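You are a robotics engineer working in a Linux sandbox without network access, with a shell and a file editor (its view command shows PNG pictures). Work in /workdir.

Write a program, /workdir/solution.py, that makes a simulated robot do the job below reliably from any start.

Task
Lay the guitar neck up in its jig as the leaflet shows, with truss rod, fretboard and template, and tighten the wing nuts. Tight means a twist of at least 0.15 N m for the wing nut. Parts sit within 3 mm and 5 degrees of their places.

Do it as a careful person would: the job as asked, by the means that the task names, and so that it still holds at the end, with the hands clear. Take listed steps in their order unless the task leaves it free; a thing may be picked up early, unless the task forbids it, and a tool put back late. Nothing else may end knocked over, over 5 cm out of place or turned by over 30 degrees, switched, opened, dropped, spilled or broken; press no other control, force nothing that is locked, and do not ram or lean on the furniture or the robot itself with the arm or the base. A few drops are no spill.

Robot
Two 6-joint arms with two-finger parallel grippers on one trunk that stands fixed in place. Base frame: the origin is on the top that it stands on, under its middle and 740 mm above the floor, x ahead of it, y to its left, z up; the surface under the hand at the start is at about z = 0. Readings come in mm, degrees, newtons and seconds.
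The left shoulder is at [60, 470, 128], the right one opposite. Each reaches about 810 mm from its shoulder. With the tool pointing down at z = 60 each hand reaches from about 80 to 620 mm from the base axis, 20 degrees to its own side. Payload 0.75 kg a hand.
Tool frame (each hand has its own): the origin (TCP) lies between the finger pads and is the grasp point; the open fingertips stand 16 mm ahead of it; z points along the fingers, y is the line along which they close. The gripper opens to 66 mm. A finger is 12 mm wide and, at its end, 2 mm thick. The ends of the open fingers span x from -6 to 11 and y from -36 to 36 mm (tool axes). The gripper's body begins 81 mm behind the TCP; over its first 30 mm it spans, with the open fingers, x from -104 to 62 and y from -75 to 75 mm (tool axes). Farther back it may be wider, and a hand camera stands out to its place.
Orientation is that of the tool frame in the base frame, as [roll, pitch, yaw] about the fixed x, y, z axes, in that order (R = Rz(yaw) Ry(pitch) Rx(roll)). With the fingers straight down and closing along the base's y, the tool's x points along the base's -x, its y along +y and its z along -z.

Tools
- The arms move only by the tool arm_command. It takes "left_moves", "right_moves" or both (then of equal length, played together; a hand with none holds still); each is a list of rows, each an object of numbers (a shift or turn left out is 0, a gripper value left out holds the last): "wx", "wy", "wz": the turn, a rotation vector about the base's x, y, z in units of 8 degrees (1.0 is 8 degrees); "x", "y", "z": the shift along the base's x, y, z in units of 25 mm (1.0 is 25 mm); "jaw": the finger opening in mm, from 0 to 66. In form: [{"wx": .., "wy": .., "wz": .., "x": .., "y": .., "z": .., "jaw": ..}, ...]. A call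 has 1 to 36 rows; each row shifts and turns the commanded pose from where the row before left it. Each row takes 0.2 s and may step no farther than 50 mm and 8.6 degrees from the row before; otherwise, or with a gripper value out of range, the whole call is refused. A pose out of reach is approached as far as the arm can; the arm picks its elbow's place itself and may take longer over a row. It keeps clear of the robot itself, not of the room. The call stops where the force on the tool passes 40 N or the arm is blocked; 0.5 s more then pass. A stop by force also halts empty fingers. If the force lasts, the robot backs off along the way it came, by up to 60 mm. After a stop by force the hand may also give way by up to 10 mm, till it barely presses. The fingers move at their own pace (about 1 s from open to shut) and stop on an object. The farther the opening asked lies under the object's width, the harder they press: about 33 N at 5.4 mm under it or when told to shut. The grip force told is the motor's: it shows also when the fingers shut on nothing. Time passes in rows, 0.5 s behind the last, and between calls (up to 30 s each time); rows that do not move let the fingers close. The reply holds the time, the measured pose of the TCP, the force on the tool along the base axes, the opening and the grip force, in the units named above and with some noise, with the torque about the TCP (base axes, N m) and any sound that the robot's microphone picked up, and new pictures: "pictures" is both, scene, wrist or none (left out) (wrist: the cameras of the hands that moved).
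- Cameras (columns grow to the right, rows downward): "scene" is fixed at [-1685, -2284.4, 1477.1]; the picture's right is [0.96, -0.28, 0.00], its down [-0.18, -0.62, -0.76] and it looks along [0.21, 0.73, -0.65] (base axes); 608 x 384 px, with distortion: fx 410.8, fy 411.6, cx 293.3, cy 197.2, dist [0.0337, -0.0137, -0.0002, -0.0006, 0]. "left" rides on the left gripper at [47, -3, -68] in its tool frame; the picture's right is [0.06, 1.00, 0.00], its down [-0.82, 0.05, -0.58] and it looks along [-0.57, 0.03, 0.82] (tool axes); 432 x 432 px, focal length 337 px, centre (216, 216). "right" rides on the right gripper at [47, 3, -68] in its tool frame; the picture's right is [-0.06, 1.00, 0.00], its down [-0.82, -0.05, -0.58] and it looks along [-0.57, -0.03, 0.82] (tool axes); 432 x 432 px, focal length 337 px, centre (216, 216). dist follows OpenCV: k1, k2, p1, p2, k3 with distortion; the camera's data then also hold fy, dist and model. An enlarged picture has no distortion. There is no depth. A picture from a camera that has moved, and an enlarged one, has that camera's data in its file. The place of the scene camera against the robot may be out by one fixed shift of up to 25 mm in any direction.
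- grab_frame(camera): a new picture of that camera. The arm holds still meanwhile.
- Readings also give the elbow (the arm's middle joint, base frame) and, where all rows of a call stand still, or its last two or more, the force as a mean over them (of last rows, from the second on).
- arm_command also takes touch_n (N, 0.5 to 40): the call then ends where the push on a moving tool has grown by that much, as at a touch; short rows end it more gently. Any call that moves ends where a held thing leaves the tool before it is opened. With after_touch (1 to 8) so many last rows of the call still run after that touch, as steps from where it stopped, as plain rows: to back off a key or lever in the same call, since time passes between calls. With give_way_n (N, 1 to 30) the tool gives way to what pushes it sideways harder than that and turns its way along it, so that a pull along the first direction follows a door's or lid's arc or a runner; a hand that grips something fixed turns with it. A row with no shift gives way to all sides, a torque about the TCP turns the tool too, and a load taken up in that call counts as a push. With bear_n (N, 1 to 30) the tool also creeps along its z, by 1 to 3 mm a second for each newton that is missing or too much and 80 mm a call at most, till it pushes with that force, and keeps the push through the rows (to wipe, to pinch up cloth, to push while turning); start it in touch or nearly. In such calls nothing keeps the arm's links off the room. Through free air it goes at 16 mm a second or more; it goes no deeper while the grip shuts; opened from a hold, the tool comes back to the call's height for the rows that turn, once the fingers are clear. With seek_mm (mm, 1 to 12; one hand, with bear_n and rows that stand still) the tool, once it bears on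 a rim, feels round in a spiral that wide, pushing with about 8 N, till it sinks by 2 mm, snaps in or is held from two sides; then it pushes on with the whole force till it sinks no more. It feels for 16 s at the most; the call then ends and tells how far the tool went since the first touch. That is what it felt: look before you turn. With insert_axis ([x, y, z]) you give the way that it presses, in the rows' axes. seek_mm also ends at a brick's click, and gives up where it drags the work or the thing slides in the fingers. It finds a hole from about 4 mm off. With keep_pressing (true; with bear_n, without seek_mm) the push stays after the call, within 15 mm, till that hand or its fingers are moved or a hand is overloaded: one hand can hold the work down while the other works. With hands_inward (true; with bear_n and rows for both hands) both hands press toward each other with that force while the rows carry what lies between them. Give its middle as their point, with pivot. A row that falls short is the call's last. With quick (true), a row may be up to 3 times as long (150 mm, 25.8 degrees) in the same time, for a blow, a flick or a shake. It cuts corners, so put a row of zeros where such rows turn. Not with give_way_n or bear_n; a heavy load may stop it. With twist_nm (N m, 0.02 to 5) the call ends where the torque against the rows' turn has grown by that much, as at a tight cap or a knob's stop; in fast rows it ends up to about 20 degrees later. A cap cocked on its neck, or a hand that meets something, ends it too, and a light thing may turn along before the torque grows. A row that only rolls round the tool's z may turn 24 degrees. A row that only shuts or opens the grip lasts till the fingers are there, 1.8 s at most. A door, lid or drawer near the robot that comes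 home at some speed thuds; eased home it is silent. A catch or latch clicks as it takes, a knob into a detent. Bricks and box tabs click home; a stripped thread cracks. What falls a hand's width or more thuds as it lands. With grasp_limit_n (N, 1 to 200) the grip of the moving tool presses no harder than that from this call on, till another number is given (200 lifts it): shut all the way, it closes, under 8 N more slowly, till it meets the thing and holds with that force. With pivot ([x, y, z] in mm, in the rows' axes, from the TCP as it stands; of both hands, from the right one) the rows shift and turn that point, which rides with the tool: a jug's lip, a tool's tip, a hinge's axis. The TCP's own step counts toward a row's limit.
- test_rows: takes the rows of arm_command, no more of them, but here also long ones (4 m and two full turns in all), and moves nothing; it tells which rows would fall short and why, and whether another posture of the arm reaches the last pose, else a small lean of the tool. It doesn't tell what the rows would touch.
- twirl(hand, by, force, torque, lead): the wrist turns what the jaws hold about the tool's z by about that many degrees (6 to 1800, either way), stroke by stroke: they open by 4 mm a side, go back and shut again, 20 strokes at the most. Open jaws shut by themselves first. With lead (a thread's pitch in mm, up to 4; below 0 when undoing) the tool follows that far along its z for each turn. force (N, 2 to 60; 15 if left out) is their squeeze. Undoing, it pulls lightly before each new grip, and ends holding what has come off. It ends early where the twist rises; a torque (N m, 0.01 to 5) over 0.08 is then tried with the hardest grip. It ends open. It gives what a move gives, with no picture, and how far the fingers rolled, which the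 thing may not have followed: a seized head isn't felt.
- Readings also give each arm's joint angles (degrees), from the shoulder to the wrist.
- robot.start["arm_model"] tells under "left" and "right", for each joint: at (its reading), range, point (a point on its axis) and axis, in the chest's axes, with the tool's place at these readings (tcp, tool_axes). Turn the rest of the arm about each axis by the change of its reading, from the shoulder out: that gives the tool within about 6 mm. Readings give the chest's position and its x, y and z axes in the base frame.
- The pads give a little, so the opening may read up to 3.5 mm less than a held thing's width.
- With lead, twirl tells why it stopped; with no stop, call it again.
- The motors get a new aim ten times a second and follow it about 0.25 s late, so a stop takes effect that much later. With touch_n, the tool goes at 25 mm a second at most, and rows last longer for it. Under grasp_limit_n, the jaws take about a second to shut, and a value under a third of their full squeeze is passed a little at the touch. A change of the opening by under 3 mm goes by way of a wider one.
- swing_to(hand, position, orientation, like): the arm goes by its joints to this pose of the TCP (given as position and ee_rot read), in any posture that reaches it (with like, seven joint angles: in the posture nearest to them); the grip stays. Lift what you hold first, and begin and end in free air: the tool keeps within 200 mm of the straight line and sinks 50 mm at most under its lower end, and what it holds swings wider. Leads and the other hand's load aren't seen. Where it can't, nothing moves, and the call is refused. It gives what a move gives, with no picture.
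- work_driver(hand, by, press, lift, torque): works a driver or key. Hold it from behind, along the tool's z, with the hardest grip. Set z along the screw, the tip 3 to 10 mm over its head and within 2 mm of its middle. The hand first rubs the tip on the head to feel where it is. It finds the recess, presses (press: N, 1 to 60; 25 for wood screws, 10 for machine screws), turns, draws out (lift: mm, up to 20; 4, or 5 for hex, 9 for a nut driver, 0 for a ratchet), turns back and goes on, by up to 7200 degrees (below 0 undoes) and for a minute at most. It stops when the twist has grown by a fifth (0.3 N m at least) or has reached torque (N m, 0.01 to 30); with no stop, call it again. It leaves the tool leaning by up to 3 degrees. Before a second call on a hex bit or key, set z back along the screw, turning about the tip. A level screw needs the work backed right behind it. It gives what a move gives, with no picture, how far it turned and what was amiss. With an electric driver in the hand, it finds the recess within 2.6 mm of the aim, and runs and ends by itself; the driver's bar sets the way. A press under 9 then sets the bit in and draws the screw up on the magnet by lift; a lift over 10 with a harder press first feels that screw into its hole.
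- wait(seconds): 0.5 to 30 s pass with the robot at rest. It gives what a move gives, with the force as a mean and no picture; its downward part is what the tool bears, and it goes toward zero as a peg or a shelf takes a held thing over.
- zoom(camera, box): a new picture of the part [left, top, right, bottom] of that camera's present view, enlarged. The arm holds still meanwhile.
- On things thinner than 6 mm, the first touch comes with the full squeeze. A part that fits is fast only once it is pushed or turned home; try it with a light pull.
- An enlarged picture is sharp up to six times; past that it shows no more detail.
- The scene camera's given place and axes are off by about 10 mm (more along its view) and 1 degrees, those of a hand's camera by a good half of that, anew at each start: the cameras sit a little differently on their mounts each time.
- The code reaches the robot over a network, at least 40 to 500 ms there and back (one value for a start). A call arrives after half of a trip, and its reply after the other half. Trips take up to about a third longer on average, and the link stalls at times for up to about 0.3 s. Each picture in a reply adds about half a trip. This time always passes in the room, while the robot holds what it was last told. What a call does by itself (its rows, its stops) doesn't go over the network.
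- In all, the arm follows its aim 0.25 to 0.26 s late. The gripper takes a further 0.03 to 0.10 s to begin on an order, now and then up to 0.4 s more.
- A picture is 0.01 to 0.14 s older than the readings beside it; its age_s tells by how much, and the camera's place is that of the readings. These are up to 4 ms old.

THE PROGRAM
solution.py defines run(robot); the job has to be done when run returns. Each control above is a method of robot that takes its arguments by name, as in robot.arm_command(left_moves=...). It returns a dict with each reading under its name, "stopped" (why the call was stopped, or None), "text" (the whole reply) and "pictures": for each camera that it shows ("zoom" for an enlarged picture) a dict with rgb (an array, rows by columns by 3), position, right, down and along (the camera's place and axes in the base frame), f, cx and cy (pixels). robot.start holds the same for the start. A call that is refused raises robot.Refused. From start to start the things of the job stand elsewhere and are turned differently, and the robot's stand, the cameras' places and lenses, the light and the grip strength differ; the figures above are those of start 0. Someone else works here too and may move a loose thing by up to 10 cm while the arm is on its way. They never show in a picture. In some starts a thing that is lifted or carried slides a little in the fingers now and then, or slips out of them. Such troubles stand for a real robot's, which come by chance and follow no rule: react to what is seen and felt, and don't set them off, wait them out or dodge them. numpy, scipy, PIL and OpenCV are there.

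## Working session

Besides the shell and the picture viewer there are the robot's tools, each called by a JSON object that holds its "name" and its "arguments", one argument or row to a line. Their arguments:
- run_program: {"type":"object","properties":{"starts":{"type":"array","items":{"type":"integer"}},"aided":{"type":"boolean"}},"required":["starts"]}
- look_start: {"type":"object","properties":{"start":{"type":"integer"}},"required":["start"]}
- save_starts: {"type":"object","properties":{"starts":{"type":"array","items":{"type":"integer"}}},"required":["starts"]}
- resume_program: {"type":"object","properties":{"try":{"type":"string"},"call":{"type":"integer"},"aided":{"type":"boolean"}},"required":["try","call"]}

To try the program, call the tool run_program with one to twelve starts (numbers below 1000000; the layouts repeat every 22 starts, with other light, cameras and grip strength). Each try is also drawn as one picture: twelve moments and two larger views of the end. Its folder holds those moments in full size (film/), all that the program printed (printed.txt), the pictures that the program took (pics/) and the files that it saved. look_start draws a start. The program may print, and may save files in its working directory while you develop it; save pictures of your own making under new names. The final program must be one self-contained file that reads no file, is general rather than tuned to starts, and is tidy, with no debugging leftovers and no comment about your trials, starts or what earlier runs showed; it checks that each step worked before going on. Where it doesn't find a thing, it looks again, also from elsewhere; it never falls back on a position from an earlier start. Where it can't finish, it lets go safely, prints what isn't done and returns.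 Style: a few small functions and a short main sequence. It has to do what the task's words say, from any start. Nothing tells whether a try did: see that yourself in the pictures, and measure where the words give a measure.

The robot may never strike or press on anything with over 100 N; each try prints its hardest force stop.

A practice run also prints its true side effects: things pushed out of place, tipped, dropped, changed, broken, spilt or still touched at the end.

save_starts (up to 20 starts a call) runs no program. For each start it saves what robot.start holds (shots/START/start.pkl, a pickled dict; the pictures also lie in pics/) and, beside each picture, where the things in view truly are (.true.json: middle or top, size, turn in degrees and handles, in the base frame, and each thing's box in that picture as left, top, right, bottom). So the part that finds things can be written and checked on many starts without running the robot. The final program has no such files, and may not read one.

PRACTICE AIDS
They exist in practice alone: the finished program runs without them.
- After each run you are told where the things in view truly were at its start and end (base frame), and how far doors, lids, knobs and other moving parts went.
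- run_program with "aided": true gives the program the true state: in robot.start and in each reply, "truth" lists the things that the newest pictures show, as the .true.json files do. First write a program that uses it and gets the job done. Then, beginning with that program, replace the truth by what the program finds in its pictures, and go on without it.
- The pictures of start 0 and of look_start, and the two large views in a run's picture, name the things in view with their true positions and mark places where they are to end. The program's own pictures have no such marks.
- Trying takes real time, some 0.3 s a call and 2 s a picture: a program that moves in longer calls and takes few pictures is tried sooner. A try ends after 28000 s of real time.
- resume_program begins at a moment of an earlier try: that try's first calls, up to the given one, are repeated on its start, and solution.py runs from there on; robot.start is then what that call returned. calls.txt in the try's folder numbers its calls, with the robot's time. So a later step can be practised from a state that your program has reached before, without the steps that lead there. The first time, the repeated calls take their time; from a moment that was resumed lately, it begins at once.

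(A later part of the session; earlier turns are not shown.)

```bash
cd /workdir && cat src/a_geometry.py src/b_shapes.py
```

```text
"""Lays a guitar neck up in its jig.

The hand cameras match edge models of the parts. One Kalman filter holds the places of the parts, on the bench
or in a hand, together with the errors of the arms' readings and of the cameras' mounts. Lengths are in mm.
"""
import copy
from collections import namedtuple
from contextlib import suppress
from itertools import product

import cv2
import numpy as np
from scipy.linalg import block_diag, eigvalsh
from scipy.spatial import ConvexHull
from scipy.spatial.transform import Rotation

inv, norm = np.linalg.inv, np.linalg.norm
SIDE = {'left': 1, 'right': -1}
OTHER = {'left': 'right', 'right': 'left'}


class Trouble(Exception):
    """A step cannot be finished."""


class Mishap(Exception):
    """A part is not where or how it should be; the step is worth another try."""


class Slipped(Mishap):
    """A part is no longer in the fingers as it was taken."""


def expect(condition, complaint):
    if not condition:
        raise Mishap(complaint)


# ---------------------------------------------------------------- poses and kinematics

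def rot(axes, degrees):
    return Rotation.from_euler(axes, degrees, degrees=True).as_matrix()


def pose(position, turn=np.eye(3)):
    T = np.eye(4)
    T[:3, :3], T[:3, 3] = turn, position
    return T


def flat(x, y, z, yaw=0):
    return pose([x, y, z], rot('z', yaw))


def raised(T, height):
    return flat(0, 0, height) @ T


def yaw_of(T):
    return np.degrees(np.arctan2(T[1, 0], T[0, 0]))


def tilt_of(T):
    return np.degrees(np.arccos(np.clip(T[2, 2], -1, 1)))


def apply(T, points):
    return np.asarray(points, float) @ T[:3, :3].T + T[:3, 3]


def moved(T, twist):
    """T shifted by twist[:3] and turned about its own origin by the rotation vector twist[3:]."""
    return pose(T[:3, 3] + twist[:3], cv2.Rodrigues(np.array(twist[3:6], float))[0] @ T[:3, :3])


def twist_to(T, start):
    return np.r_[T[:3, 3] - start[:3, 3], Rotation.from_matrix(T[:3, :3] @ start[:3, :3].T).as_rotvec()]


def lever(A, B):
    """Turns a twist about the origin of A into the same twist about the origin of B."""
    L = np.eye(6)
    L[:3, 3:] = np.cross(np.eye(3), B[:3, 3] - A[:3, 3]).T
    return L


def spread(shift, turn):
    """Standard deviations of a twist, from mm and degrees."""
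    return np.r_[np.broadcast_to(shift, 3), np.radians(np.broadcast_to(turn, 3))]


DOWN = pose([0, 0, 0], np.diag([-1., 1, -1]))
JOINTS = [0, 1, 3, 4, 5, 6]


class Chain:
    """Kinematics of one arm, in degrees."""

    def __init__(self, start, hand):
        model, chest = start['arm_model'][hand], np.array(start['chest position'])
        self.home, self.limits, self.points, axes = (np.array(model[key], float)[JOINTS]
                                                     for key in ('at', 'range', 'point', 'axis'))
        self.points += chest
        self.axes = axes / norm(axes, axis=1, keepdims=True)
        self.tool = pose(model['tcp'] + chest, Rotation.from_matrix(np.transpose(model['tool_axes'])).as_matrix())

    def forward(self, q):
        """The tool's pose and its twist per degree of each joint."""
        T, axes, points = np.eye(4), [], []
        for axis, point, angle in zip(self.axes, self.points, np.radians(q - self.home)):
            axes.append(T[:3, :3] @ axis)
            points.append(apply(T, point))
            R = cv2.Rodrigues(axis * angle)[0]
            T = T @ pose(point - R @ point, R)
        T = T @ self.tool
        return T, np.radians(np.hstack([np.cross(axes, T[:3, 3] - points), axes]).T)

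    def guess(self, T):
        q = np.r_[self.home[0], 15, 90, 0, 75, 0]
        now, then = (X[:3, 3] - 200 * X[:3, 2] - self.points[0] for X in (self.tool, T))
        q[0] += np.degrees(np.arctan2(np.cross(now, then) @ self.axes[0], now[:2] @ then[:2]))
        F, J = self.forward(q)
        q[5] = yaw_of(inv(F) @ T) * np.sign(J[3:, 5] @ F[:3, 2])
        return q

    def inverse(self, T, seed=None):
        """Joint angles for a pose, and by how many mm they miss it."""
        q = self.guess(T) if seed is None else np.array(seed, float)
        weights = np.r_[1, 1, 1, 200, 200, 200]
        for _ in range(30):
            F, J = self.forward(q)
            miss, J = twist_to(T, F) * weights, J * weights[:, None]
            if norm(miss) < .01:
                break
            step = np.linalg.solve(J.T @ J + .01 * np.eye(6), J.T @ miss)
            q += step * min(1, 20 / abs(step).max())
            q[:5] = np.clip(q[:5], *self.limits[:5].T)
        if seed is None:
            q[5] = (q[5] + 180) % 360 - 180
        return q, norm(miss)


# ---------------------------------------------------------------- what the parts look like

# Mean and spread of log(red / green), log(blue / green) and log brightness, all against the bench.
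COLOURS = dict(
    bench=([0, 0, 0], [.04, .04, .25]), wood=([.2, -.2, 0], [.035, .045, .25]),
    pine=([.255, -.31, -.05], [.035, .055, .25]), maple=([.13, -.13, .33], [.04, .05, .17]),
    red=([.62, -.05, -.15], [.17, .08, .3]), teal=([-.2, .06, .08], [.06, .04, .25]),
    blue=([-.2, .5, -.33], [.18, .15, .3]), brown=([.22, -.05, -.45], [.06, .05, .22]),
    white=([.04, .04, .42], [.04, .04, .17]), orange=([.44, -.65, -.1], [.07, .14, .3]),
    brass=([.3, -.95, -.3], [.17, .45, .7]), steel=([0, .03, 0], [.08, .12, .8]),
    black=([.03, .03, -1.5], [.1, .12, .45]))
COLOUR = {name: k for k, name in enumerate(COLOURS)}
COLOUR_MEAN, COLOUR_SPREAD = np.float32(list(COLOURS.values())).transpose(1, 0, 2)
SHINE = np.array([dict(steel=1, brass=.4).get(name, 0) for name in COLOURS])     # how far any edge may be theirs
RIM, CREASE, HOLE, ROUND = range(4)


def rectangle(x, y, length, width):
    return [(x + i * length / 2, y + j * width / 2) for i, j in ((-1, -1), (1, -1), (1, 1), (-1, 1))]


def circle(x, y, radius, corners=16):
    return [(x + radius * np.cos(a), y + radius * np.sin(a)) for a in np.arange(corners) * 2 * np.pi / corners]


class Shape:
    """Edge points, coloured spots and convex solids of a part. Its origin lies in its underside."""

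    def __init__(self):
        self.edges = np.zeros((0, 14))    # point, outward, tangent, way to the opposite edge, colour, kind
        self.spots = np.zeros((0, 5))     # point, colour, weight (below 0: must not have that colour)
        self.solids = []
        self.swell = 0                    # by how many mm mirroring may shift all edges inward or outward

    def line(self, a, b, outward, colour, kind=RIM, depth=(0, 0, 0)):
        a, b = np.array(a, float), np.array(b, float)
        count = max(1, int(norm(b - a) / 1.5 - .77))
        rest = np.r_[outward, (b - a) / norm(b - a), depth, COLOUR[colour], kind]
        rows = np.c_[np.linspace(a, b, count + 2)[1:-1], np.tile(rest, (count, 1))]
        self.edges = np.vstack([self.edges, rows])

    def outline(self, corners, z, colour, kind=RIM, depth=0, skip=(), frame=np.eye(3)):
        corners = np.c_[corners, np.full(len(corners), z)] @ frame.T
        for k, (a, b) in enumerate(zip(corners, np.roll(corners, -1, 0))):
            if k not in skip:
                outward = np.cross(b - a, frame[:, 2]) / norm(b - a) * (-1 if kind == HOLE else 1)
                self.line(a, b, outward, colour, kind, frame[:, 2] * depth)

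    def solid(self, corners, low, high, frame=np.eye(3)):
        self.hull(np.array([(*corner, z) for corner in corners for z in (low, high)]) @ frame.T)

    def hull(self, points):
        self.solids.append(np.unique(ConvexHull(points).equations.round(5), axis=0))

    def slab(self, corners, low, high, colour, skip=()):
        """A flat piece that is told by its upper edges."""
        self.outline(corners, high, colour, CREASE, low - high, skip)

    def lump(self, corners, low, high, colour, skip=(), frame=np.eye(3)):
        """A piece that is told by its silhouette."""
        self.outline(corners, high, colour, RIM, low - high, skip, frame)
        self.outline(corners, low, colour, RIM, high - low, skip, frame)
        self.solid(corners, low, high, frame)

    def cylinder(self, a, b, radius, colour):
        for side in (radius, -radius):
            self.line(a, b, (0, 0, 0), colour, ROUND, (side, 0, 0))

    def paint(self, points, colour, weight=1):
        self.spots = np.vstack([self.spots, [(*point, COLOUR[colour], weight) for point in points]])

    def paint_rims(self, colour, count, inside=3, outside=6, weight=1):
        """Spots just inside and outside the upper edges of that colour."""
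        rows = self.edges[(self.edges[:, 12] == COLOUR[colour]) & (self.edges[:, 13] < HOLE) & (self.edges[:, 11] <= 0)]
        rows = rows[np.linspace(0, len(rows) - 1, count).astype(int)]
        self.paint(rows[:, :3] - inside * rows[:, 3:6], colour, weight)
        self.paint(rows[:, :3] + outside * rows[:, 3:6], colour, -.7 * weight)


JIG_TOP, NECK_THICK, HEAD_THICK, BOARD_THICK, BAR_THICK, BLOCK_THICK, REST_TOP = 17.8, 21.8, 15.8, 6, 16, 18, 12
STUD_TOP, PIN_LENGTH = 74.5, 26
STUDS = [(-205, 46), (-205, -46), (-5, 46), (-5, -46)]
PIN_HOLES = [(-302.5, 16), (82.5, -14)]
PEGS = [(165.5, 0), (243.5, 10)]
NECK_X, BOARD_X, TEMPLATE_X = 2.4, -93, 229.5
INLAYS = [(199, 222, 19, -14.9), (131.35, 151.7, 19.6, -15.6), (71.1, 89.6, 20.4, -17.2), (17.6, 34, 20.9, -17.7),
          (-30.2, -15.5, 21.4, -18.2), (-92.2, -79.9, 21.9, -18.6), (-144.4, -134, 22.4, -19.5),
          (-174.3, -165.25, 22.6, -19), (-201.1, -193, 22.9, -19.4)]
TEMPLATE = [(-86, -23), (-74, -23.7), (-40, -35.8), (24, -18.6), (78.5, -1.2), (86.2, 10.6), (72, 23), (22, 24.8),
            (-28, 30.7), (-46, 34.2), (-64, 26.2), (-86, 23.2)]
WING = [(7, 2), (12, 5), (17, 13.5), (16.5, 18), (11.5, 18), (5, 10)]
HUB = (7.1, 9.9, 3.1)


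def jig_shape():
    s = Shape()
    s.slab(rectangle(0, 0, 699.8, 124.4), 0, JIG_TOP - .8, 'wood')
    s.solid(rectangle(0, 0, 699.8, 124.4), 0, JIG_TOP)
    stops = [(338.5, 0, 15.6, 40), (-335.9, 0, 19.8, 40)]
    stops += [(x, y * side, 30, width) for x, y, width in ((-290.1, 37.3, 15.5), (100, 35.4, 18.8)) for side in (1, -1)]
    for stop in stops:
        s.lump(rectangle(*stop), JIG_TOP, JIG_TOP + 8.3, 'red')
    for x, y in STUDS:
        s.cylinder((x, y, JIG_TOP + 6), (x, y, STUD_TOP - 2), 3, 'steel')
        s.outline(circle(x, y, 2.8, 10), STUD_TOP - .6, 'steel', depth=-9)
        s.outline(circle(x, y, 7), JIG_TOP + 2, 'steel', depth=-2)
    s.paint_rims('wood', 70)
    s.paint_rims('red', 30, 5, 7, 2)
    return s


def neck_shape():
    s = Shape()
    shaft = [(-327.5, -28.9), (142.5, -24.45), (142.5, 24.45), (-327.5, 28.9)]
    head = [(142.5, -24.45), (167.4, -42), (327.5, -42), (327.5, 42), (167.4, 42), (142.5, 24.45)]
    s.slab(shaft, 0, NECK_THICK, 'maple')
    s.slab(head, 0, HEAD_THICK, 'teal', skip=[5])
    s.solid(shaft, 0, NECK_THICK)
    s.solid(head, 0, HEAD_THICK)
    slot = [(-309.2, 5.3), (-282.1, 5.3), (-282.1, 3.65), (123.5, 3.65)]
    s.outline([(x, -y) for x, y in slot] + slot[::-1], NECK_THICK, 'maple', HOLE)
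    for x, y in PIN_HOLES:
        s.outline(circle(x, y, 3.33), NECK_THICK, 'maple', HOLE)
    for x, y in PEGS:
        s.cylinder((x, y, HEAD_THICK + 1), (x, y, 25), 3, 'steel')
        s.outline(circle(x, y, 3, 10), 25, 'steel', depth=-9)
    s.paint_rims('maple', 50, 5)
    s.paint_rims('teal', 30, 5)
    return s


def rod_shape():
    s = Shape()
    s.lump(rectangle(12, 0, 404, 5.6), 0, 8.6, 'blue', skip=[3])
    s.outline(rectangle(0, 4.3, 5.6, 8.6), 214, 'blue', depth=-24, skip=[0, 2], frame=rot('xz', [90, 90]))
    s.cylinder((-213, 0, 4.5), (-191, 0, 4.5), 4.4, 'brass')
    s.outline(circle(0, 4.5, 4.4), -214, 'brass', depth=24, frame=rot('xz', [90, 90]))
    s.paint_rims('blue', 60, 2.8, 9)
    s.paint([(x, 0, 8.6) for x in (-209, -202, -195)], 'bench', -5)
    s.paint([(x, 0, 8.6) for x in (-209, -202, -195, 220, 226)], 'blue', -3)
    s.paint([(x, 0, 8.6) for x in (-220, -226, 220, 226)], 'bench', 2)
    return s


def board_shape():
    s = Shape()
    corners = [(-232.5, -27), (232.5, -22.5), (232.5, 22.5), (-232.5, 27)]
    s.slab(corners, 0, BOARD_THICK, 'brown')
    s.solid(corners, 0, BOARD_THICK)
    for x, y in PIN_HOLES:
        s.outline(circle(x - BOARD_X, y, 3.32), BOARD_THICK, 'brown', HOLE)
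    for start, end, base, tip in INLAYS:
        s.outline([(start, tip), (end, base), (start, base)], BOARD_THICK, 'white')
        s.paint([(start + (end - start) / 3, y, BOARD_THICK) for y in (7, 14)], 'white', 2)
    s.paint_rims('brown', 60)
    return s


def template_shape():
    s = Shape()
    s.slab(TEMPLATE, 0, BOARD_THICK, 'white')
    s.solid(TEMPLATE, 0, BOARD_THICK)
    for x, y in ((-64, 0), (14, 10)):
        s.outline(circle(x, y, 6.4), BOARD_THICK, 'red')
        s.paint([(*p, BOARD_THICK) for p in circle(x, y, 4.7, 4)], 'red', 2)
    s.paint_rims('white', 50)
    return s


def bar_shape():
    s = Shape()
    s.lump(rectangle(0, 0, 24, 116), 0, BAR_THICK, 'orange')
    for y in (46, -46):
        s.outline(circle(0, y, 3.83), BAR_THICK, 'orange', HOLE)
    s.paint_rims('orange', 40, 4, 12)
    return s


def block_shape():
    s = Shape()
    s.slab(rectangle(0, 0, 32, 90), 0, BLOCK_THICK, 'pine')
    s.solid(rectangle(0, 0, 32, 90), 0, BLOCK_THICK)
    s.paint_rims('pine', 40, 4, 12)
    return s


def pin_shape(shown=PIN_LENGTH):
    """A pin, or that much of its lower end."""
    s = Shape()
    s.cylinder((0, 0, 1.5), (0, 0, shown - 1.5), 3, 'brass')
    s.outline(circle(0, 0, 2.8, 24), .9, 'brass', depth=20)
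    if shown == PIN_LENGTH:
        s.outline(circle(0, 0, 2.8, 24), PIN_LENGTH - .9, 'brass', depth=-20)
        s.solid(circle(0, 0, 2.8, 8), .5, PIN_LENGTH - .5)
    else:
        s.paint([(0, 0, -7), (0, 0, -10)], 'brass', -1.5)
        s.swell = .4
    s.paint([(0, 0, z) for z in range(2, shown, 2)], 'brass')
    s.paint([(*p, z) for p in circle(0, 0, 8, 6) for z in range(4, shown, 10)], 'brass', -.4)
    return s


def nut_shape():
    s = Shape()
    radius, height, bore = HUB
    s.lump(circle(0, 0, radius), 0, height, 'steel')
    s.outline(circle(0, 0, bore), height, 'steel', HOLE)
    for yaw in (0, 180):
        s.lump(WING, -1.75, 1.75, 'steel', skip=[len(WING) - 1], frame=rot('xz', [90, yaw]))
    s.paint([(0, 0, height - 1)], 'black', 5)
    s.paint([(*p, height) for p in circle(0, 0, 5.5, 6)], 'steel', .5)
    s.paint([(x * side, 0, z) for x, z in ((10, 10), (13, 13), (14.5, 17)) for side in (1, -1)], 'steel')
    s.paint([(x, y * side, 8) for x, y in ((-14, 13), (0, 17), (14, 13)) for side in (1, -1)], 'steel', -1)
    s.paint([(26 * side, 0, 14) for side in (1, -1)], 'steel', -1)
    s.paint([(*p, 0) for p in circle(0, 0, 28, 8)], 'bench', .4)
    return s


def finger_shape(opening):
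    """Both fingers in the tool's frame, with the edges that the hand's camera sees."""
    s = Shape()
    for side in (1, -1):
        ridge_tip, ridge, tip_near, tip_far, far, root = (np.array([x, (y + opening / 2) * side, z]) for x, y, z in (
            (7.4, 2.2, 17), (14.75, 17.5, -19), (6.45, 0, 17), (-2.35, 0, 17), (-19, 4.6, -29), (20, 6, -45)))
        s.line(ridge_tip, ridge, (0, 0, 1), 'black')
        s.line(tip_far, tip_near, (0, -side, 0), 'black')
        s.line(far, tip_far, (0, -side, 0), 'black')
        s.hull([ridge_tip, 2 * ridge - ridge_tip, tip_near, tip_far, 1.4 * far - .4 * tip_far, root])
    return s


SHAPES = dict(jig=jig_shape(), neck=neck_shape(), rod=rod_shape(), board=board_shape(), template=template_shape(),
              bar=bar_shape(), block=block_shape(), pin=pin_shape(), nut=nut_shape())
HELD_PIN = pin_shape(14)        # higher up it mirrors the fingers


def kind_of(part):
    return part.split()[0]


def tipped(kind, middle, axes, angles):
    """The pose of a part that is tipped by these angles, against the spot under its point at the height middle."""
    T = pose([0, 0, 0], rot(axes, angles)) @ flat(0, 0, -middle)
    return raised(T, -apply(T, SHAPES[kind].edges[:, :3])[:, 2].min())


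# How parts lie when they have fallen over, and how they may lean and still drop upright.
FALLEN = dict(nut=[tipped('nut', 10, 'zx', angles) for angles in ((18, 90), (-18, 90), (0, 120))],
              pin=[tipped('pin', 13, 'x', 90)], rod=[tipped('rod', 4.3, 'x', 90)], bar=[tipped('bar', 8, 'y', 90)])
LEANING = dict(nut=[tipped('nut', 0, 'x', angle) for angle in (10, 20, 30, 40)], pin=[],
               rod=[tipped('rod', 0, 'x', angle) for angle in (22, 158)], bar=[tipped('bar', 0, 'y', 42)])


def rests(part):
    """The ways in which a part can lie, upright first."""
    return [np.eye(4)] + FALLEN.get(kind_of(part), [])


def rest_of(part, T):
    return min(rests(part), key=lambda rest: tilt_of(T @ inv(rest)))


def footing(part, T):
    """The frame under a part that lies at T, with its z up whichever way the part lies."""
    return T @ inv(rest_of(part, T))
```

```bash
cd /workdir && cat src/c_vision.py src/d_world.py
```

```text
# ---------------------------------------------------------------- matching shapes to pictures

def log_colours(rgb):
    logs = np.log(np.float32(rgb) + 4)
    return np.dstack([logs[..., 0] - logs[..., 1], logs[..., 2] - logs[..., 1], logs.mean(-1)])


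def bench_colour(images):
    """The commonest near-grey colour."""
    pixels = np.vstack([log_colours(cv2.blur(rgb, (3, 3))).reshape(-1, 3) for rgb in images])
    pixels = pixels[(pixels[:, 2] > 4.3) & (pixels[:, 2] < 5.45)]
    counts = cv2.GaussianBlur(np.histogram2d(*pixels[:, :2].T, bins=60, range=[[-.3, .3]] * 2)[0], (0, 0), 2)[:38]
    peak = np.array(np.unravel_index(counts.argmax(), counts.shape)) / 100 - .295
    return np.float32(np.median(pixels[abs(pixels[:, :2] - peak).max(1) < .05], 0))


def misfit(seen, colours, shadow=False):
    """Squared distance of pixels from these colours. Where the picture is burnt out the hue counts less; in shadow
    the brightness does, above all for strong colours."""
    off = seen[..., :3] - COLOUR_MEAN[colours]
    slack = COLOUR_SPREAD[colours] + seen[..., 3:] @ np.float32([[.1, .03, .05], [0, .07, 0]])
    if shadow:
        slack[..., 2] += np.maximum(.2, norm(COLOUR_MEAN[colours, :2], axis=-1)) * (off[..., 2] < 0)
    return ((off / slack) ** 2).sum(-1)


class Picture:
    """A hand camera's picture, with the state of the arm that took it."""

    def __init__(self, data, hand, joints, opening, bench):
        self.hand, self.joints, self.fingers = hand, joints, finger_shape(opening)
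        self.f, self.centre, self.size = data['f'], np.array([data['cx'], data['cy']]), len(data['rgb'])
        rgb = cv2.GaussianBlur(np.float32(data['rgb']), (0, 0), .6)
        burnt = np.clip(np.dstack([rgb.max(-1), rgb[..., 2]]) / 10 - 24.2, 0, 1)
        self.colours = np.dstack([log_colours(rgb) - bench, burnt])
        grey = (abs(self.colours[..., :2]).max(-1) < .04) & (abs(self.colours[..., 2]) < .5)
        if grey.mean() > .05:
            self.colours[..., 2] -= .7 * np.median(self.colours[grey, 2])
        self.maps = {}

    def project(self, points):
        return points[..., :2] / np.maximum(points[..., 2:], 1) * self.f + self.centre

    def slopes(self, points, origin):
        """Pixels by which points move, per twist about origin."""
        shift = np.dstack([np.tile(np.eye(2), (len(points), 1, 1)), -points[:, :2] / points[:, 2:]])
        shift *= self.f / points[:, 2:, None]
        return np.dstack([shift, np.cross((points - origin)[:, None], shift)])

    def classes(self):
        """Per pixel, how much it looks like each material. Steel is told by grey detail, black by a dark dot."""
        likely = np.exp(-misfit(self.colours[..., None, :], slice(None)) / 2) / COLOUR_SPREAD.prod(1)
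        likely[..., COLOUR['steel']] /= 10
        shares = likely / (likely.sum(-1, keepdims=True) + .05)
        for alike in ([COLOUR['wood'], COLOUR['pine']], [COLOUR['white'], COLOUR['maple']]):
            shares[..., alike] = shares[..., alike].sum(-1, keepdims=True)
        light = np.ascontiguousarray(self.colours[..., 2])
        detail = light - (cv2.medianBlur(np.uint8(np.clip(light * 50 + 150, 0, 255)), 41) / 50 - 3)
        grey = np.exp(-(norm(cv2.blur(self.colours[..., :2], (5, 5)), axis=-1) / .14) ** 4)
        shares[..., COLOUR['steel']] = grey * np.clip(cv2.blur(abs(detail), (3, 3)) / .15 - .3, 0, 1)
        filled = cv2.morphologyEx(light, cv2.MORPH_CLOSE, cv2.getStructuringElement(cv2.MORPH_ELLIPSE, (17, 17)))
        shares[..., COLOUR['black']] = np.clip((filled - light) / .5 - .4, 0, 1)
        robot = cv2.morphologyEx(np.uint8(light < -.8), cv2.MORPH_OPEN, np.ones((19, 19), np.uint8))
        return np.float32((shares - .3) * (cv2.dilate(robot, np.ones((9, 9), np.uint8)) == 0)[..., None])

    def likeness(self, pixels, colours, blur=0):
        """How much the pixels look like these colours: from -0.3 to 0.7, and 0 where they cannot be seen."""
        if not self.maps:
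            self.maps[0] = np.pad(self.classes(), ((1, 1), (1, 1), (0, 0)))
        if blur not in self.maps:
            self.maps = {0: self.maps[0], blur: cv2.blur(self.maps[0], (blur, blur), borderType=cv2.BORDER_REPLICATE)}
        cells = np.clip(pixels + 1, 0, self.size + 1).astype(int)
        return self.maps[blur][cells[..., 1], cells[..., 0], colours]


def solids_at(shape, T, growth=-.3):
    """A shape's solids, grown by that much, as planes in the frame in which it lies at T."""
    return [planes @ inv(T) - [0, 0, 0, growth] for planes in shape.solids]


def hidden(points, solids):
    """Which points, in the camera's frame, lie behind a solid."""
    ends = points * (1 - 4 / norm(points, axis=1, keepdims=True))
    behind = np.zeros(len(points), bool)
    for planes in solids:
        rate = ends @ planes[:, :3].T + 1e-9
        cut = -planes[:, 3] / rate
        behind |= np.where(rate < 0, cut, 0).max(1) < np.where(rate > 0, cut, 1).min(1).clip(None, 1)
    return behind


def visible_edges(picture, shape, T, solids):
    """The shape's edge points that show when it lies at T in the camera's frame, some 4 px apart."""
    rows = shape.edges
    point, (outward, tangent, depth) = apply(T, rows[:, :3]), (rows[:, k:k + 3] @ T[:3, :3].T for k in (3, 6, 9))
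    kind, colour = rows[:, 13], rows[:, 12].astype(int)
    curved = kind == ROUND
    across = np.cross(tangent[curved], point[curved])
    outward[curved] = across / norm(across, axis=1, keepdims=True) * rows[curved, 9:10]
    point[curved] += outward[curved]
    pixel = picture.project(point)
    normal = (picture.project(point + tangent / 10) - pixel)[:, ::-1] * [1, -1]
    normal *= np.sign(((picture.project(point + outward / 10) - pixel) * normal).sum(1))[:, None]
    normal /= norm(normal, axis=1, keepdims=True) + 1e-9
    flank = ((picture.project(point + depth) - pixel) * normal).sum(1)
    shows = (flank < .7) | curved | (kind == CREASE) & (flank > 3.5)
    k = np.flatnonzero(shows & (point[:, 2] > 20) & (abs(pixel - picture.size / 2) < picture.size / 2 - 4).all(1))
    cell = np.c_[pixel[k] // 4, (np.arctan2(*normal[k].T) * 2 / np.pi + .3) % 4 // 1] @ [1, 500, 250000]
    k = k[np.unique(cell, return_index=True)[1]]
    k = k[~hidden(point[k], solids + solids_at(shape, T))]
    darker = (kind == CREASE) & (flank > 1) | (kind == HOLE)
    return pixel[k], normal[k], picture.slopes(point[k], T[:3, 3]), colour[k], darker[k]


def find_edges(picture, pixel, normal, colour, darker, reach):
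    """Along each normal: how well each step of colour suits the edge, how far out it lies, and whether the part is
    too dark there to tell."""
    steps = np.arange(-reach - 3, reach + 3.01, .5)
    grid = pixel[:, None] + normal[:, None] * steps[:, None] - .5
    along = (normal[:, ::-1] * [1, -1])[:, None]
    seen = sum(cv2.remap(picture.colours, *np.float32(grid + along * k).transpose(2, 0, 1), cv2.INTER_LINEAR,
                         borderMode=cv2.BORDER_REPLICATE) for k in (-1, 0, 1)) / 3

    def at(values, shift):
        return values[:, 6 + shift:len(steps) - 6 + shift]

    strange, seen = misfit(seen, colour[:, None], shadow=True), seen[..., :3]
    rgb = np.exp(seen @ np.float32([[2, -1, -1], [-1, -1, 2], [3, 3, 3]]) / 3)
    slope = norm(at(rgb, 1) - at(rgb, -1), axis=-1)
    before, after = np.roll(slope, 1, 1), np.roll(slope, -1, 1)
    contrast = norm((at(seen, 3) - at(seen, -3)) * [2, 2, 1], axis=-1)
    darker = darker | (colour == COLOUR['white'])
    leaves = np.where(darker[:, None], at(seen, 4)[..., 2] < at(seen, -4)[..., 2] - .08,
                      np.clip((at(strange, 4) - at(strange, -4) - 1) / 3, SHINE[colour, None], 1))
    merit = ((slope >= before) & (slope > after)) * leaves * np.clip(contrast / .3 - .3, 0, 1)
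    merit /= 1 + (np.minimum(at(strange, -4), at(strange, -6)) / 12) ** 3
    merit[:, [0, -1]] = 0
    fraction = (before - after) / 4 / np.minimum(before - 2 * slope + after, -1e-6)
    return merit, steps[6:-6] + np.clip(fraction, -.3, .3), seen[:, :13, 2].mean(1) < -.95


def rough_fit(picture, shape, T, prior, solids, blur):
    """The twist, drawn from the prior, that best puts the shape's spots on their colours."""
    points = apply(T, shape.spots[:, :3])
    shows = (points[:, 2] > 30) & ~hidden(points, solids + solids_at(shape, T))
    shows &= (abs(picture.project(points) - picture.size / 2) < .6 * picture.size).all(1)
    points, colours, weights = points[shows], shape.spots[shows, 3].astype(int), shape.spots[shows, 4]
    pixel, slopes = picture.project(points), picture.slopes(points, T[:3, 3])
    mean, cov, random = np.zeros(6), prior, np.random.default_rng(0)
    for blur in [b for b in (25, 17, 11, 7) if b <= blur] + [5, 5, 5]:
        tries = random.multivariate_normal(mean, cov, 1500, check_valid='ignore')
        score = picture.likeness(pixel + np.tensordot(tries, slopes, (1, 2)), colours, blur) @ weights
        best = tries[np.argsort((tries @ inv(prior) * tries).sum(1) / 4 - score)[:50]]
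        mean, cov = best.mean(0), np.cov(best.T) * 1.5
    return mean


def edge_fit(picture, shape, T, prior, solids, twist, reach):
    """Draws a shape from that twist to the edges within reach. Gives how well it ends on them, and what fit gives."""
    twist = np.r_[twist, 0]                     # the seventh unknown is by how many px all edges seem to swell
    stiffness = block_diag(inv(prior), np.hypot(.4, shape.swell * picture.f / T[2, 3]) ** -2)
    for reach in np.geomspace(reach, 3, 2 + int(np.log2(reach / 3))).round():
        pixel, normal, both_ways, colour, darker = visible_edges(picture, shape, moved(T, twist), solids)
        if len(pixel) < 12:
            return -1, None
        merit, offset, covered = find_edges(picture, pixel, normal, colour, darker, reach)
        slopes, rows = np.c_[np.einsum('ni,nij->nj', normal, both_ways), ~darker], np.arange(len(pixel))
        offset += (slopes[:, :6] @ twist[:6])[:, None]
        for width in np.geomspace(reach / 1.5, reach / 4, 4):
            weight = merit / (1 + ((offset - (slopes @ twist)[:, None]) / width) ** 2) ** 2
            pick = weight.argmax(1)
            matrix, vector = (slopes.T * weight[rows, pick]) @ slopes, slopes.T @ (weight * offset)[rows, pick]
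            twist = np.linalg.solve(matrix + stiffness, vector)
    agree = (merit[rows, pick] > .15) & (abs(offset[rows, pick] - slopes @ twist) < 1.5)
    if (agree | ~covered).sum() < 12:
        return -1, None
    floor = 2 * np.einsum('nij,nik->jk', both_ways, both_ways) / len(pixel) + 1e-3 * np.eye(6)
    share = eigvalsh(*(slopes[k, :6].T @ slopes[k, :6] + floor for k in (agree, agree | ~covered)))[0]
    share = min(share, agree.mean() * 2)
    swell = matrix[:6, 6] / (matrix[6, 6] + stiffness[6, 6])
    worth = agree.mean() + share / 2 - min(twist @ stiffness @ twist / 300, .5)
    return worth, (matrix[:6, :6] - np.outer(swell, matrix[6, :6]), vector[:6] - swell * vector[6], share)


def fit(picture, shape, T, prior, solids):
    """Fits a shape expected at T. Gives the information on its twist (matrix and vector) and the share of the edges
    that agree, taken in the direction where it is least; None if too little of the shape should show."""
    slopes = visible_edges(picture, shape, T, solids)[2]
    if len(slopes) < 12:
        return None
    doubt = np.sqrt(np.percentile((slopes @ prior * slopes).sum(2).max(1), 80))
    starts = [(np.zeros(6), np.clip(2.5 * doubt + 2, 4, 44))]
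    if doubt > 6 and len(shape.spots):
        starts = [(np.zeros(6), 12), (rough_fit(picture, shape, T, prior, solids, doubt * 1.5), 12)]
    return max((edge_fit(picture, shape, T, prior, solids, *start) for start in starts), key=lambda end: end[0])[1]


def sweep(picture, shape, T, prior, turns, solids):
    """Tries a small shape in each of these poses against T and at every likely shift across the view. Gives the best
    share of its edges that lie on steps of brightness, with that shift in pixels and that pose."""
    slopes = picture.slopes(T[None, :3, 3], T[:3, 3])[0]
    doubt = slopes @ prior @ slopes.T + np.eye(2)
    span = int(min(3.5 * np.sqrt(doubt.diagonal().max()), 14 * picture.f / T[2, 3]))
    shifts = np.dstack(np.meshgrid(*[np.arange(-span, span + 1)] * 2))
    light = np.ascontiguousarray(picture.colours[..., 2])
    steps = abs(np.dstack([cv2.Sobel(light, -1, 1, 0), cv2.Sobel(light, -1, 0, 1)]) @ np.float32(circle(0, 0, 1)[:8]).T)
    steps = cv2.blur(np.clip((steps - 2 * np.roll(steps, 4, -1)) / .3 - .3, 0, 1), (3, 3))
    steps, best = np.pad(steps.transpose(2, 0, 1), ((0, 0), (span, span), (span, span))), (0, None, None)
    for turn in turns:
        pixel, normal = visible_edges(picture, shape, T @ turn, solids)[:2]
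        directions = np.int32(np.round(np.arctan2(normal[:, 1], normal[:, 0]) * 8 / np.pi)) % 8
        score = -(shifts @ inv(doubt) * shifts).sum(2) / 250
        for (u, v), direction in zip(np.int32(pixel), directions):
            score += steps[direction, v:v + len(score), u:u + len(score)] / max(len(pixel), 50)
        if score.max() > best[0]:
            best = score.max(), shifts.reshape(-1, 2)[score.argmax()], turn
    return best


def mosaic(views, grid, layers):
    """For each (height, colour), a map of how well it suits the sharpest picture that far over the grid's points."""
    maps, best = {layer: np.zeros(grid.shape[:2], np.float32) for layer in layers}, np.zeros(grid.shape[:2])
    for picture, camera in views:
        for k, (z, colour) in enumerate(layers):
            points = apply(inv(camera), grid + [0, 0, z])
            pixels = picture.project(points)
            if k == 0:
                sharpness = picture.f * (camera[2, 3] - z) / norm(points, axis=-1) ** 3
                better = (sharpness > best) & (points[..., 2] > 30) & (picture.likeness(pixels, 0) != 0)
                best[better] = sharpness[better]
            maps[z, colour][better] = picture.likeness(pixels[better], int(colour), 3)
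    return maps


def search(views, shape, rest, floor, area):
    """Where in the area (low x, low y, high x, high y) a shape may lie in that way on a floor, which is a height or
    a function that gives it: a list of (score, pose), best first. A full match scores about 1."""
    spots, weights = apply(rest, shape.spots[:, :3]), shape.spots[:, 4]
    weights = weights / (np.where(weights > 0, .7, -.3) @ weights)
    radius = norm(spots[:, :2], axis=1).max()
    cell = np.clip(radius / 30, 1.5, 3.5)
    margin = int(radius / cell) + 2
    xs, ys = (np.arange(area[k] - margin * cell, area[k + 2] + margin * cell, cell) for k in (0, 1))
    grid = np.dstack(np.meshgrid(xs, ys, [0], indexing='ij'))
    grid[..., 2] = floor(grid[..., :2]) if callable(floor) else floor
    layers = list(zip(spots[:, 2].round(), shape.spots[:, 3]))
    maps = mosaic(views, grid, sorted(set(layers)))
    rows, columns = len(xs) - 2 * margin, len(ys) - 2 * margin
    best, best_yaw = np.full((rows, columns), -1.), np.zeros((rows, columns))
    for yaw in np.arange(0, 360, min(12, 130 * cell / radius)):
        score = np.zeros((rows, columns), np.float32)
        cells = np.int32(np.round(spots[:, :2] @ rot('z', yaw)[:2, :2].T / cell)) + margin
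        for (i, j), layer, weight in zip(cells, layers, weights):
            cv2.scaleAdd(maps[layer][i:i + rows, j:j + columns], weight, score, score)
        best_yaw[score > best] = yaw
        best = np.maximum(best, score)
    found, apart = [], int(22 / cell)
    while len(found) < 10 and best.max() > 0:
        i, j = np.unravel_index(best.argmax(), best.shape)
        found.append((best[i, j], flat(*grid[i + margin, j + margin], best_yaw[i, j]) @ rest))
        best[max(i - apart, 0):i + apart, max(j - apart, 0):j + apart] = 0
    return found


# ---------------------------------------------------------------- where things are

OFFSET_SPREAD = np.array([.6, 1.5, 2.5, 1.5, 2, 3])      # degrees between the joints and their readings
PLAY_SPREAD = np.array([.06, .1, .15, .15, .2, .15])     # the part of that which changes with posture and load
GOOD, SURE, FAIR = .35, .45, .28      # shares of edges that make a match: as a rule, after a wide search, of a nut


def given_mount(hand):
    return pose([47, -2.8 * SIDE[hand], -68], rot('xyz', [-35.07, 0, 90 - 3.41 * SIDE[hand]]))


class World:
    """A tree of frames (bench, hands, cameras, parts) with one covariance over all their errors."""

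    def __init__(self, chains, joints):
        self.chains, self.joints = chains, joints
        self.value, self.parent, self.slot, self.cov = {}, {}, {}, np.zeros((0, 0))
        self.homes, self.misses = {}, []       # the places each part was taken from; the tool's poses at failed grips
        for hand in SIDE:
            self.put((hand, 'offset'), np.zeros(6), OFFSET_SPREAD)
            self.put((hand, 'play'), np.zeros(6), PLAY_SPREAD)
            self.put((hand, 'camera'), given_mount(hand), spread(5, .6), hand)

    def put(self, name, value, deviations, parent=None):
        """Enters a thing, or forgets what was known of it."""
        if name not in self.slot:
            self.slot[name] = slice(len(self.cov), len(self.cov) + 6)
            self.cov = np.pad(self.cov, (0, 6))
        self.value[name], self.parent[name] = value, parent
        self.cov[self.slot[name]] = self.cov[:, self.slot[name]] = 0
        self.loosen(name, deviations)

    def loosen(self, name, deviations, axes=np.eye(3)):
        axes = block_diag(axes, axes)
        self.cov[self.slot[name], self.slot[name]] += axes * np.square(deviations) @ axes.T

    def forget(self, name):
        self.value.pop(name, None)

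    def snapshot(self):
        return copy.deepcopy((self.value, self.parent, self.slot, self.cov, self.joints))

    def restore(self, snapshot):
        self.value, self.parent, self.slot, self.cov, self.joints = copy.deepcopy(snapshot)

    def parts(self):
        known = (None, *SIDE, *self.value)
        return [name for name in self.value if isinstance(name, str) and self.parent[name] in known]

    def offsets(self, hand):
        return self.value[hand, 'offset'] + self.value[hand, 'play']

    def follow(self, hand, joints):
        """Takes new joint readings; the farther the arm went, the less of its play is still known."""
        keep, slot = np.exp(-norm(joints - self.joints[hand]) / 40 - .01), self.slot[hand, 'play']
        self.joints[hand] = joints
        self.value[hand, 'play'] *= keep
        self.cov[slot] *= keep
        self.cov[:, slot] *= keep
        self.loosen((hand, 'play'), PLAY_SPREAD * np.sqrt(1 - keep ** 2))

    def frame(self, name):
        """A thing's pose in the base frame, and its twist per error of the state."""
        slopes = np.zeros((6, len(self.cov)))
        if name is None:
            return np.eye(4), slopes
        if name in SIDE:
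            T, J = self.chains[name].forward(self.joints[name] + self.offsets(name))
            slopes[:, self.slot[name, 'offset']] = slopes[:, self.slot[name, 'play']] = J
            return T, slopes
        base, slopes = self.frame(self.parent[name])
        T = base @ self.value[name]
        slopes = lever(base, T) @ slopes
        slopes[:, self.slot[name]] += block_diag(base[:3, :3], base[:3, :3])
        return T, slopes

    def relative(self, name, to):
        (T, slopes), (base, base_slopes) = self.frame(name), self.frame(to)
        return inv(base) @ T, block_diag(base[:3, :3], base[:3, :3]).T @ (slopes - lever(base, T) @ base_slopes)

    def __getitem__(self, name):
        return self.frame(name)[0]

    def attach(self, name, parent):
        """From now on the thing moves with that parent."""
        self.value[name], slopes = self.relative(name, parent)
        self.parent[name], change = parent, np.eye(len(self.cov))
        change[self.slot[name]] = slopes
        self.cov = change @ self.cov @ change.T

    def learn(self, slopes, matrix, vector):
        gain = self.cov @ slopes.T @ inv(matrix @ slopes @ self.cov @ slopes.T + np.eye(len(matrix)))
        step = gain @ vector
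        self.cov -= gain @ matrix @ slopes @ self.cov
        self.cov = (self.cov + self.cov.T) / 2
        for name, value in self.value.items():
            self.value[name] = moved(value, step[self.slot[name]]) if value.ndim == 2 else value + step[self.slot[name]]

    def assume(self, name, to, T, deviations):
        """Takes it as known that a thing lies at T against another."""
        now, slopes = self.relative(name, to)
        self.learn(slopes, np.diag(deviations ** -2.), twist_to(T, now) / deviations ** 2)

    def shape(self, part):
        return HELD_PIN if kind_of(part) == 'pin' and self.parent[part] in SIDE else SHAPES[kind_of(part)]

    def edges(self, but):
        """The edge points of all parts but one and what it carries."""
        return np.vstack([apply(self[part], SHAPES[kind_of(part)].edges[:, :3])
                          for part in self.parts() if but not in (part, self.parent[part])])

    def top(self, points):
        """The height of the bench, or of the parts on it, at these x and y."""
        top = np.zeros(points.shape[:-1])
        for planes in (planes for part in self.parts() for planes in solids_at(SHAPES[kind_of(part)], self[part], 0)):
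            up = planes[:, 2] + 1e-9
            cut = -(points @ planes[:, :2].T + planes[:, 3]) / up
            low, high = cut[..., up < 0].max(-1), cut[..., up > 0].min(-1)
            top = np.maximum(top, high * (high > low))
        return top

    def solids(self, picture, part):
        """The other things that can hide a part's edges, as planes in the camera's frame."""
        view = inv(self[picture.hand, 'camera'])
        things = {name: SHAPES[kind_of(name)] for name in self.parts() if name != part}
        things[picture.hand] = picture.fingers
        growth = {name: 2.5 for name in self.parts() if self.parent[name] == part} | {self.parent[part]: -.8}
        return [planes for name, shape in things.items()
                for planes in solids_at(shape, view @ self[name], growth.get(name, .8))]

    def match(self, picture, name, shape, solids):
        """Learns from a shape in a picture. Gives the share of its edges found, or None if too few should show."""
        T, slopes = self.relative(name, (picture.hand, 'camera'))
        noise = np.diag(spread(.12, .04) ** 2)
        result = fit(picture, shape, T, slopes @ self.cov @ slopes.T + noise, solids)
        if result is None:
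            return None
        matrix, vector, share = result
        if share > GOOD:
            damping = inv(np.eye(6) + matrix @ noise)
            self.learn(slopes, damping @ matrix, damping @ vector)
        return share

    def see(self, picture, parts=None):
        """Learns from the parts in a picture but for the nuts, the large and well-known ones first."""
        self.follow(picture.hand, picture.joints)
        parts = parts or [part for part in self.parts() if kind_of(part) != 'nut']
        parts = sorted(parts, key=lambda part: list(SHAPES).index(kind_of(part)))
        return {part: self.match(picture, part, self.shape(part), self.solids(picture, part)) for part in parts}

    def see_again(self, pictures, part):
        """Learns from a part in earlier pictures. Gives the shares of its edges found where it should show."""
        joints = dict(self.joints)
        shares = [self.see(picture, [part])[part] for picture in pictures]
        for hand in SIDE:
            self.follow(hand, joints[hand])
        return [share for share in shares if share is not None] or [0]

    def see_nut(self, picture, nut, doubt, least=FAIR):
        """Learns where a nut is, how it is turned and, if it is loose, in what way it lies. Tells whether it shows."""
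        def turns(way):
            yaws = range(-24, 25, 3) if held else range(-180, 180, 4) if tilt_of(way) else range(-88, 90, 4)
            return [inv(rest) @ flat(0, 0, 0, yaw) @ way for yaw in yaws]

        self.see(picture)
        before, held, solids = self.snapshot(), self.parent[nut] in SIDE, self.solids(picture, nut)
        rest = np.eye(4) if self.parent[nut] else rest_of(nut, self[nut])
        self.loosen(nut, doubt)
        T, slopes = self.relative(nut, (picture.hand, 'camera'))
        prior = slopes @ self.cov @ slopes.T + np.diag(spread(0 if held else 3, 0) ** 2)
        score, shift, turn = sweep(picture, SHAPES['nut'], T, prior, turns(rest), solids)
        if score < least + .15 and not self.parent[nut]:
            other = sweep(picture, SHAPES['nut'], T, prior, sum(map(turns, rests(nut)), []), solids)
            if other[0] > max(score + .05, FAIR + .1):
                score, shift, turn = other
        if score > least:
            self.learn(picture.slopes(apply(T, [(0, 0, 10)]), T[:3, 3])[0] @ slopes, np.eye(2), shift)
            self.value[nut] = self.value[nut] @ turn
        else:
            self.restore(before)
        return score > least

    def camera_of(self, picture):
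        tool = self.chains[picture.hand].forward(picture.joints + self.value[picture.hand, 'offset'])[0]
        return tool @ self.value[picture.hand, 'camera']
```

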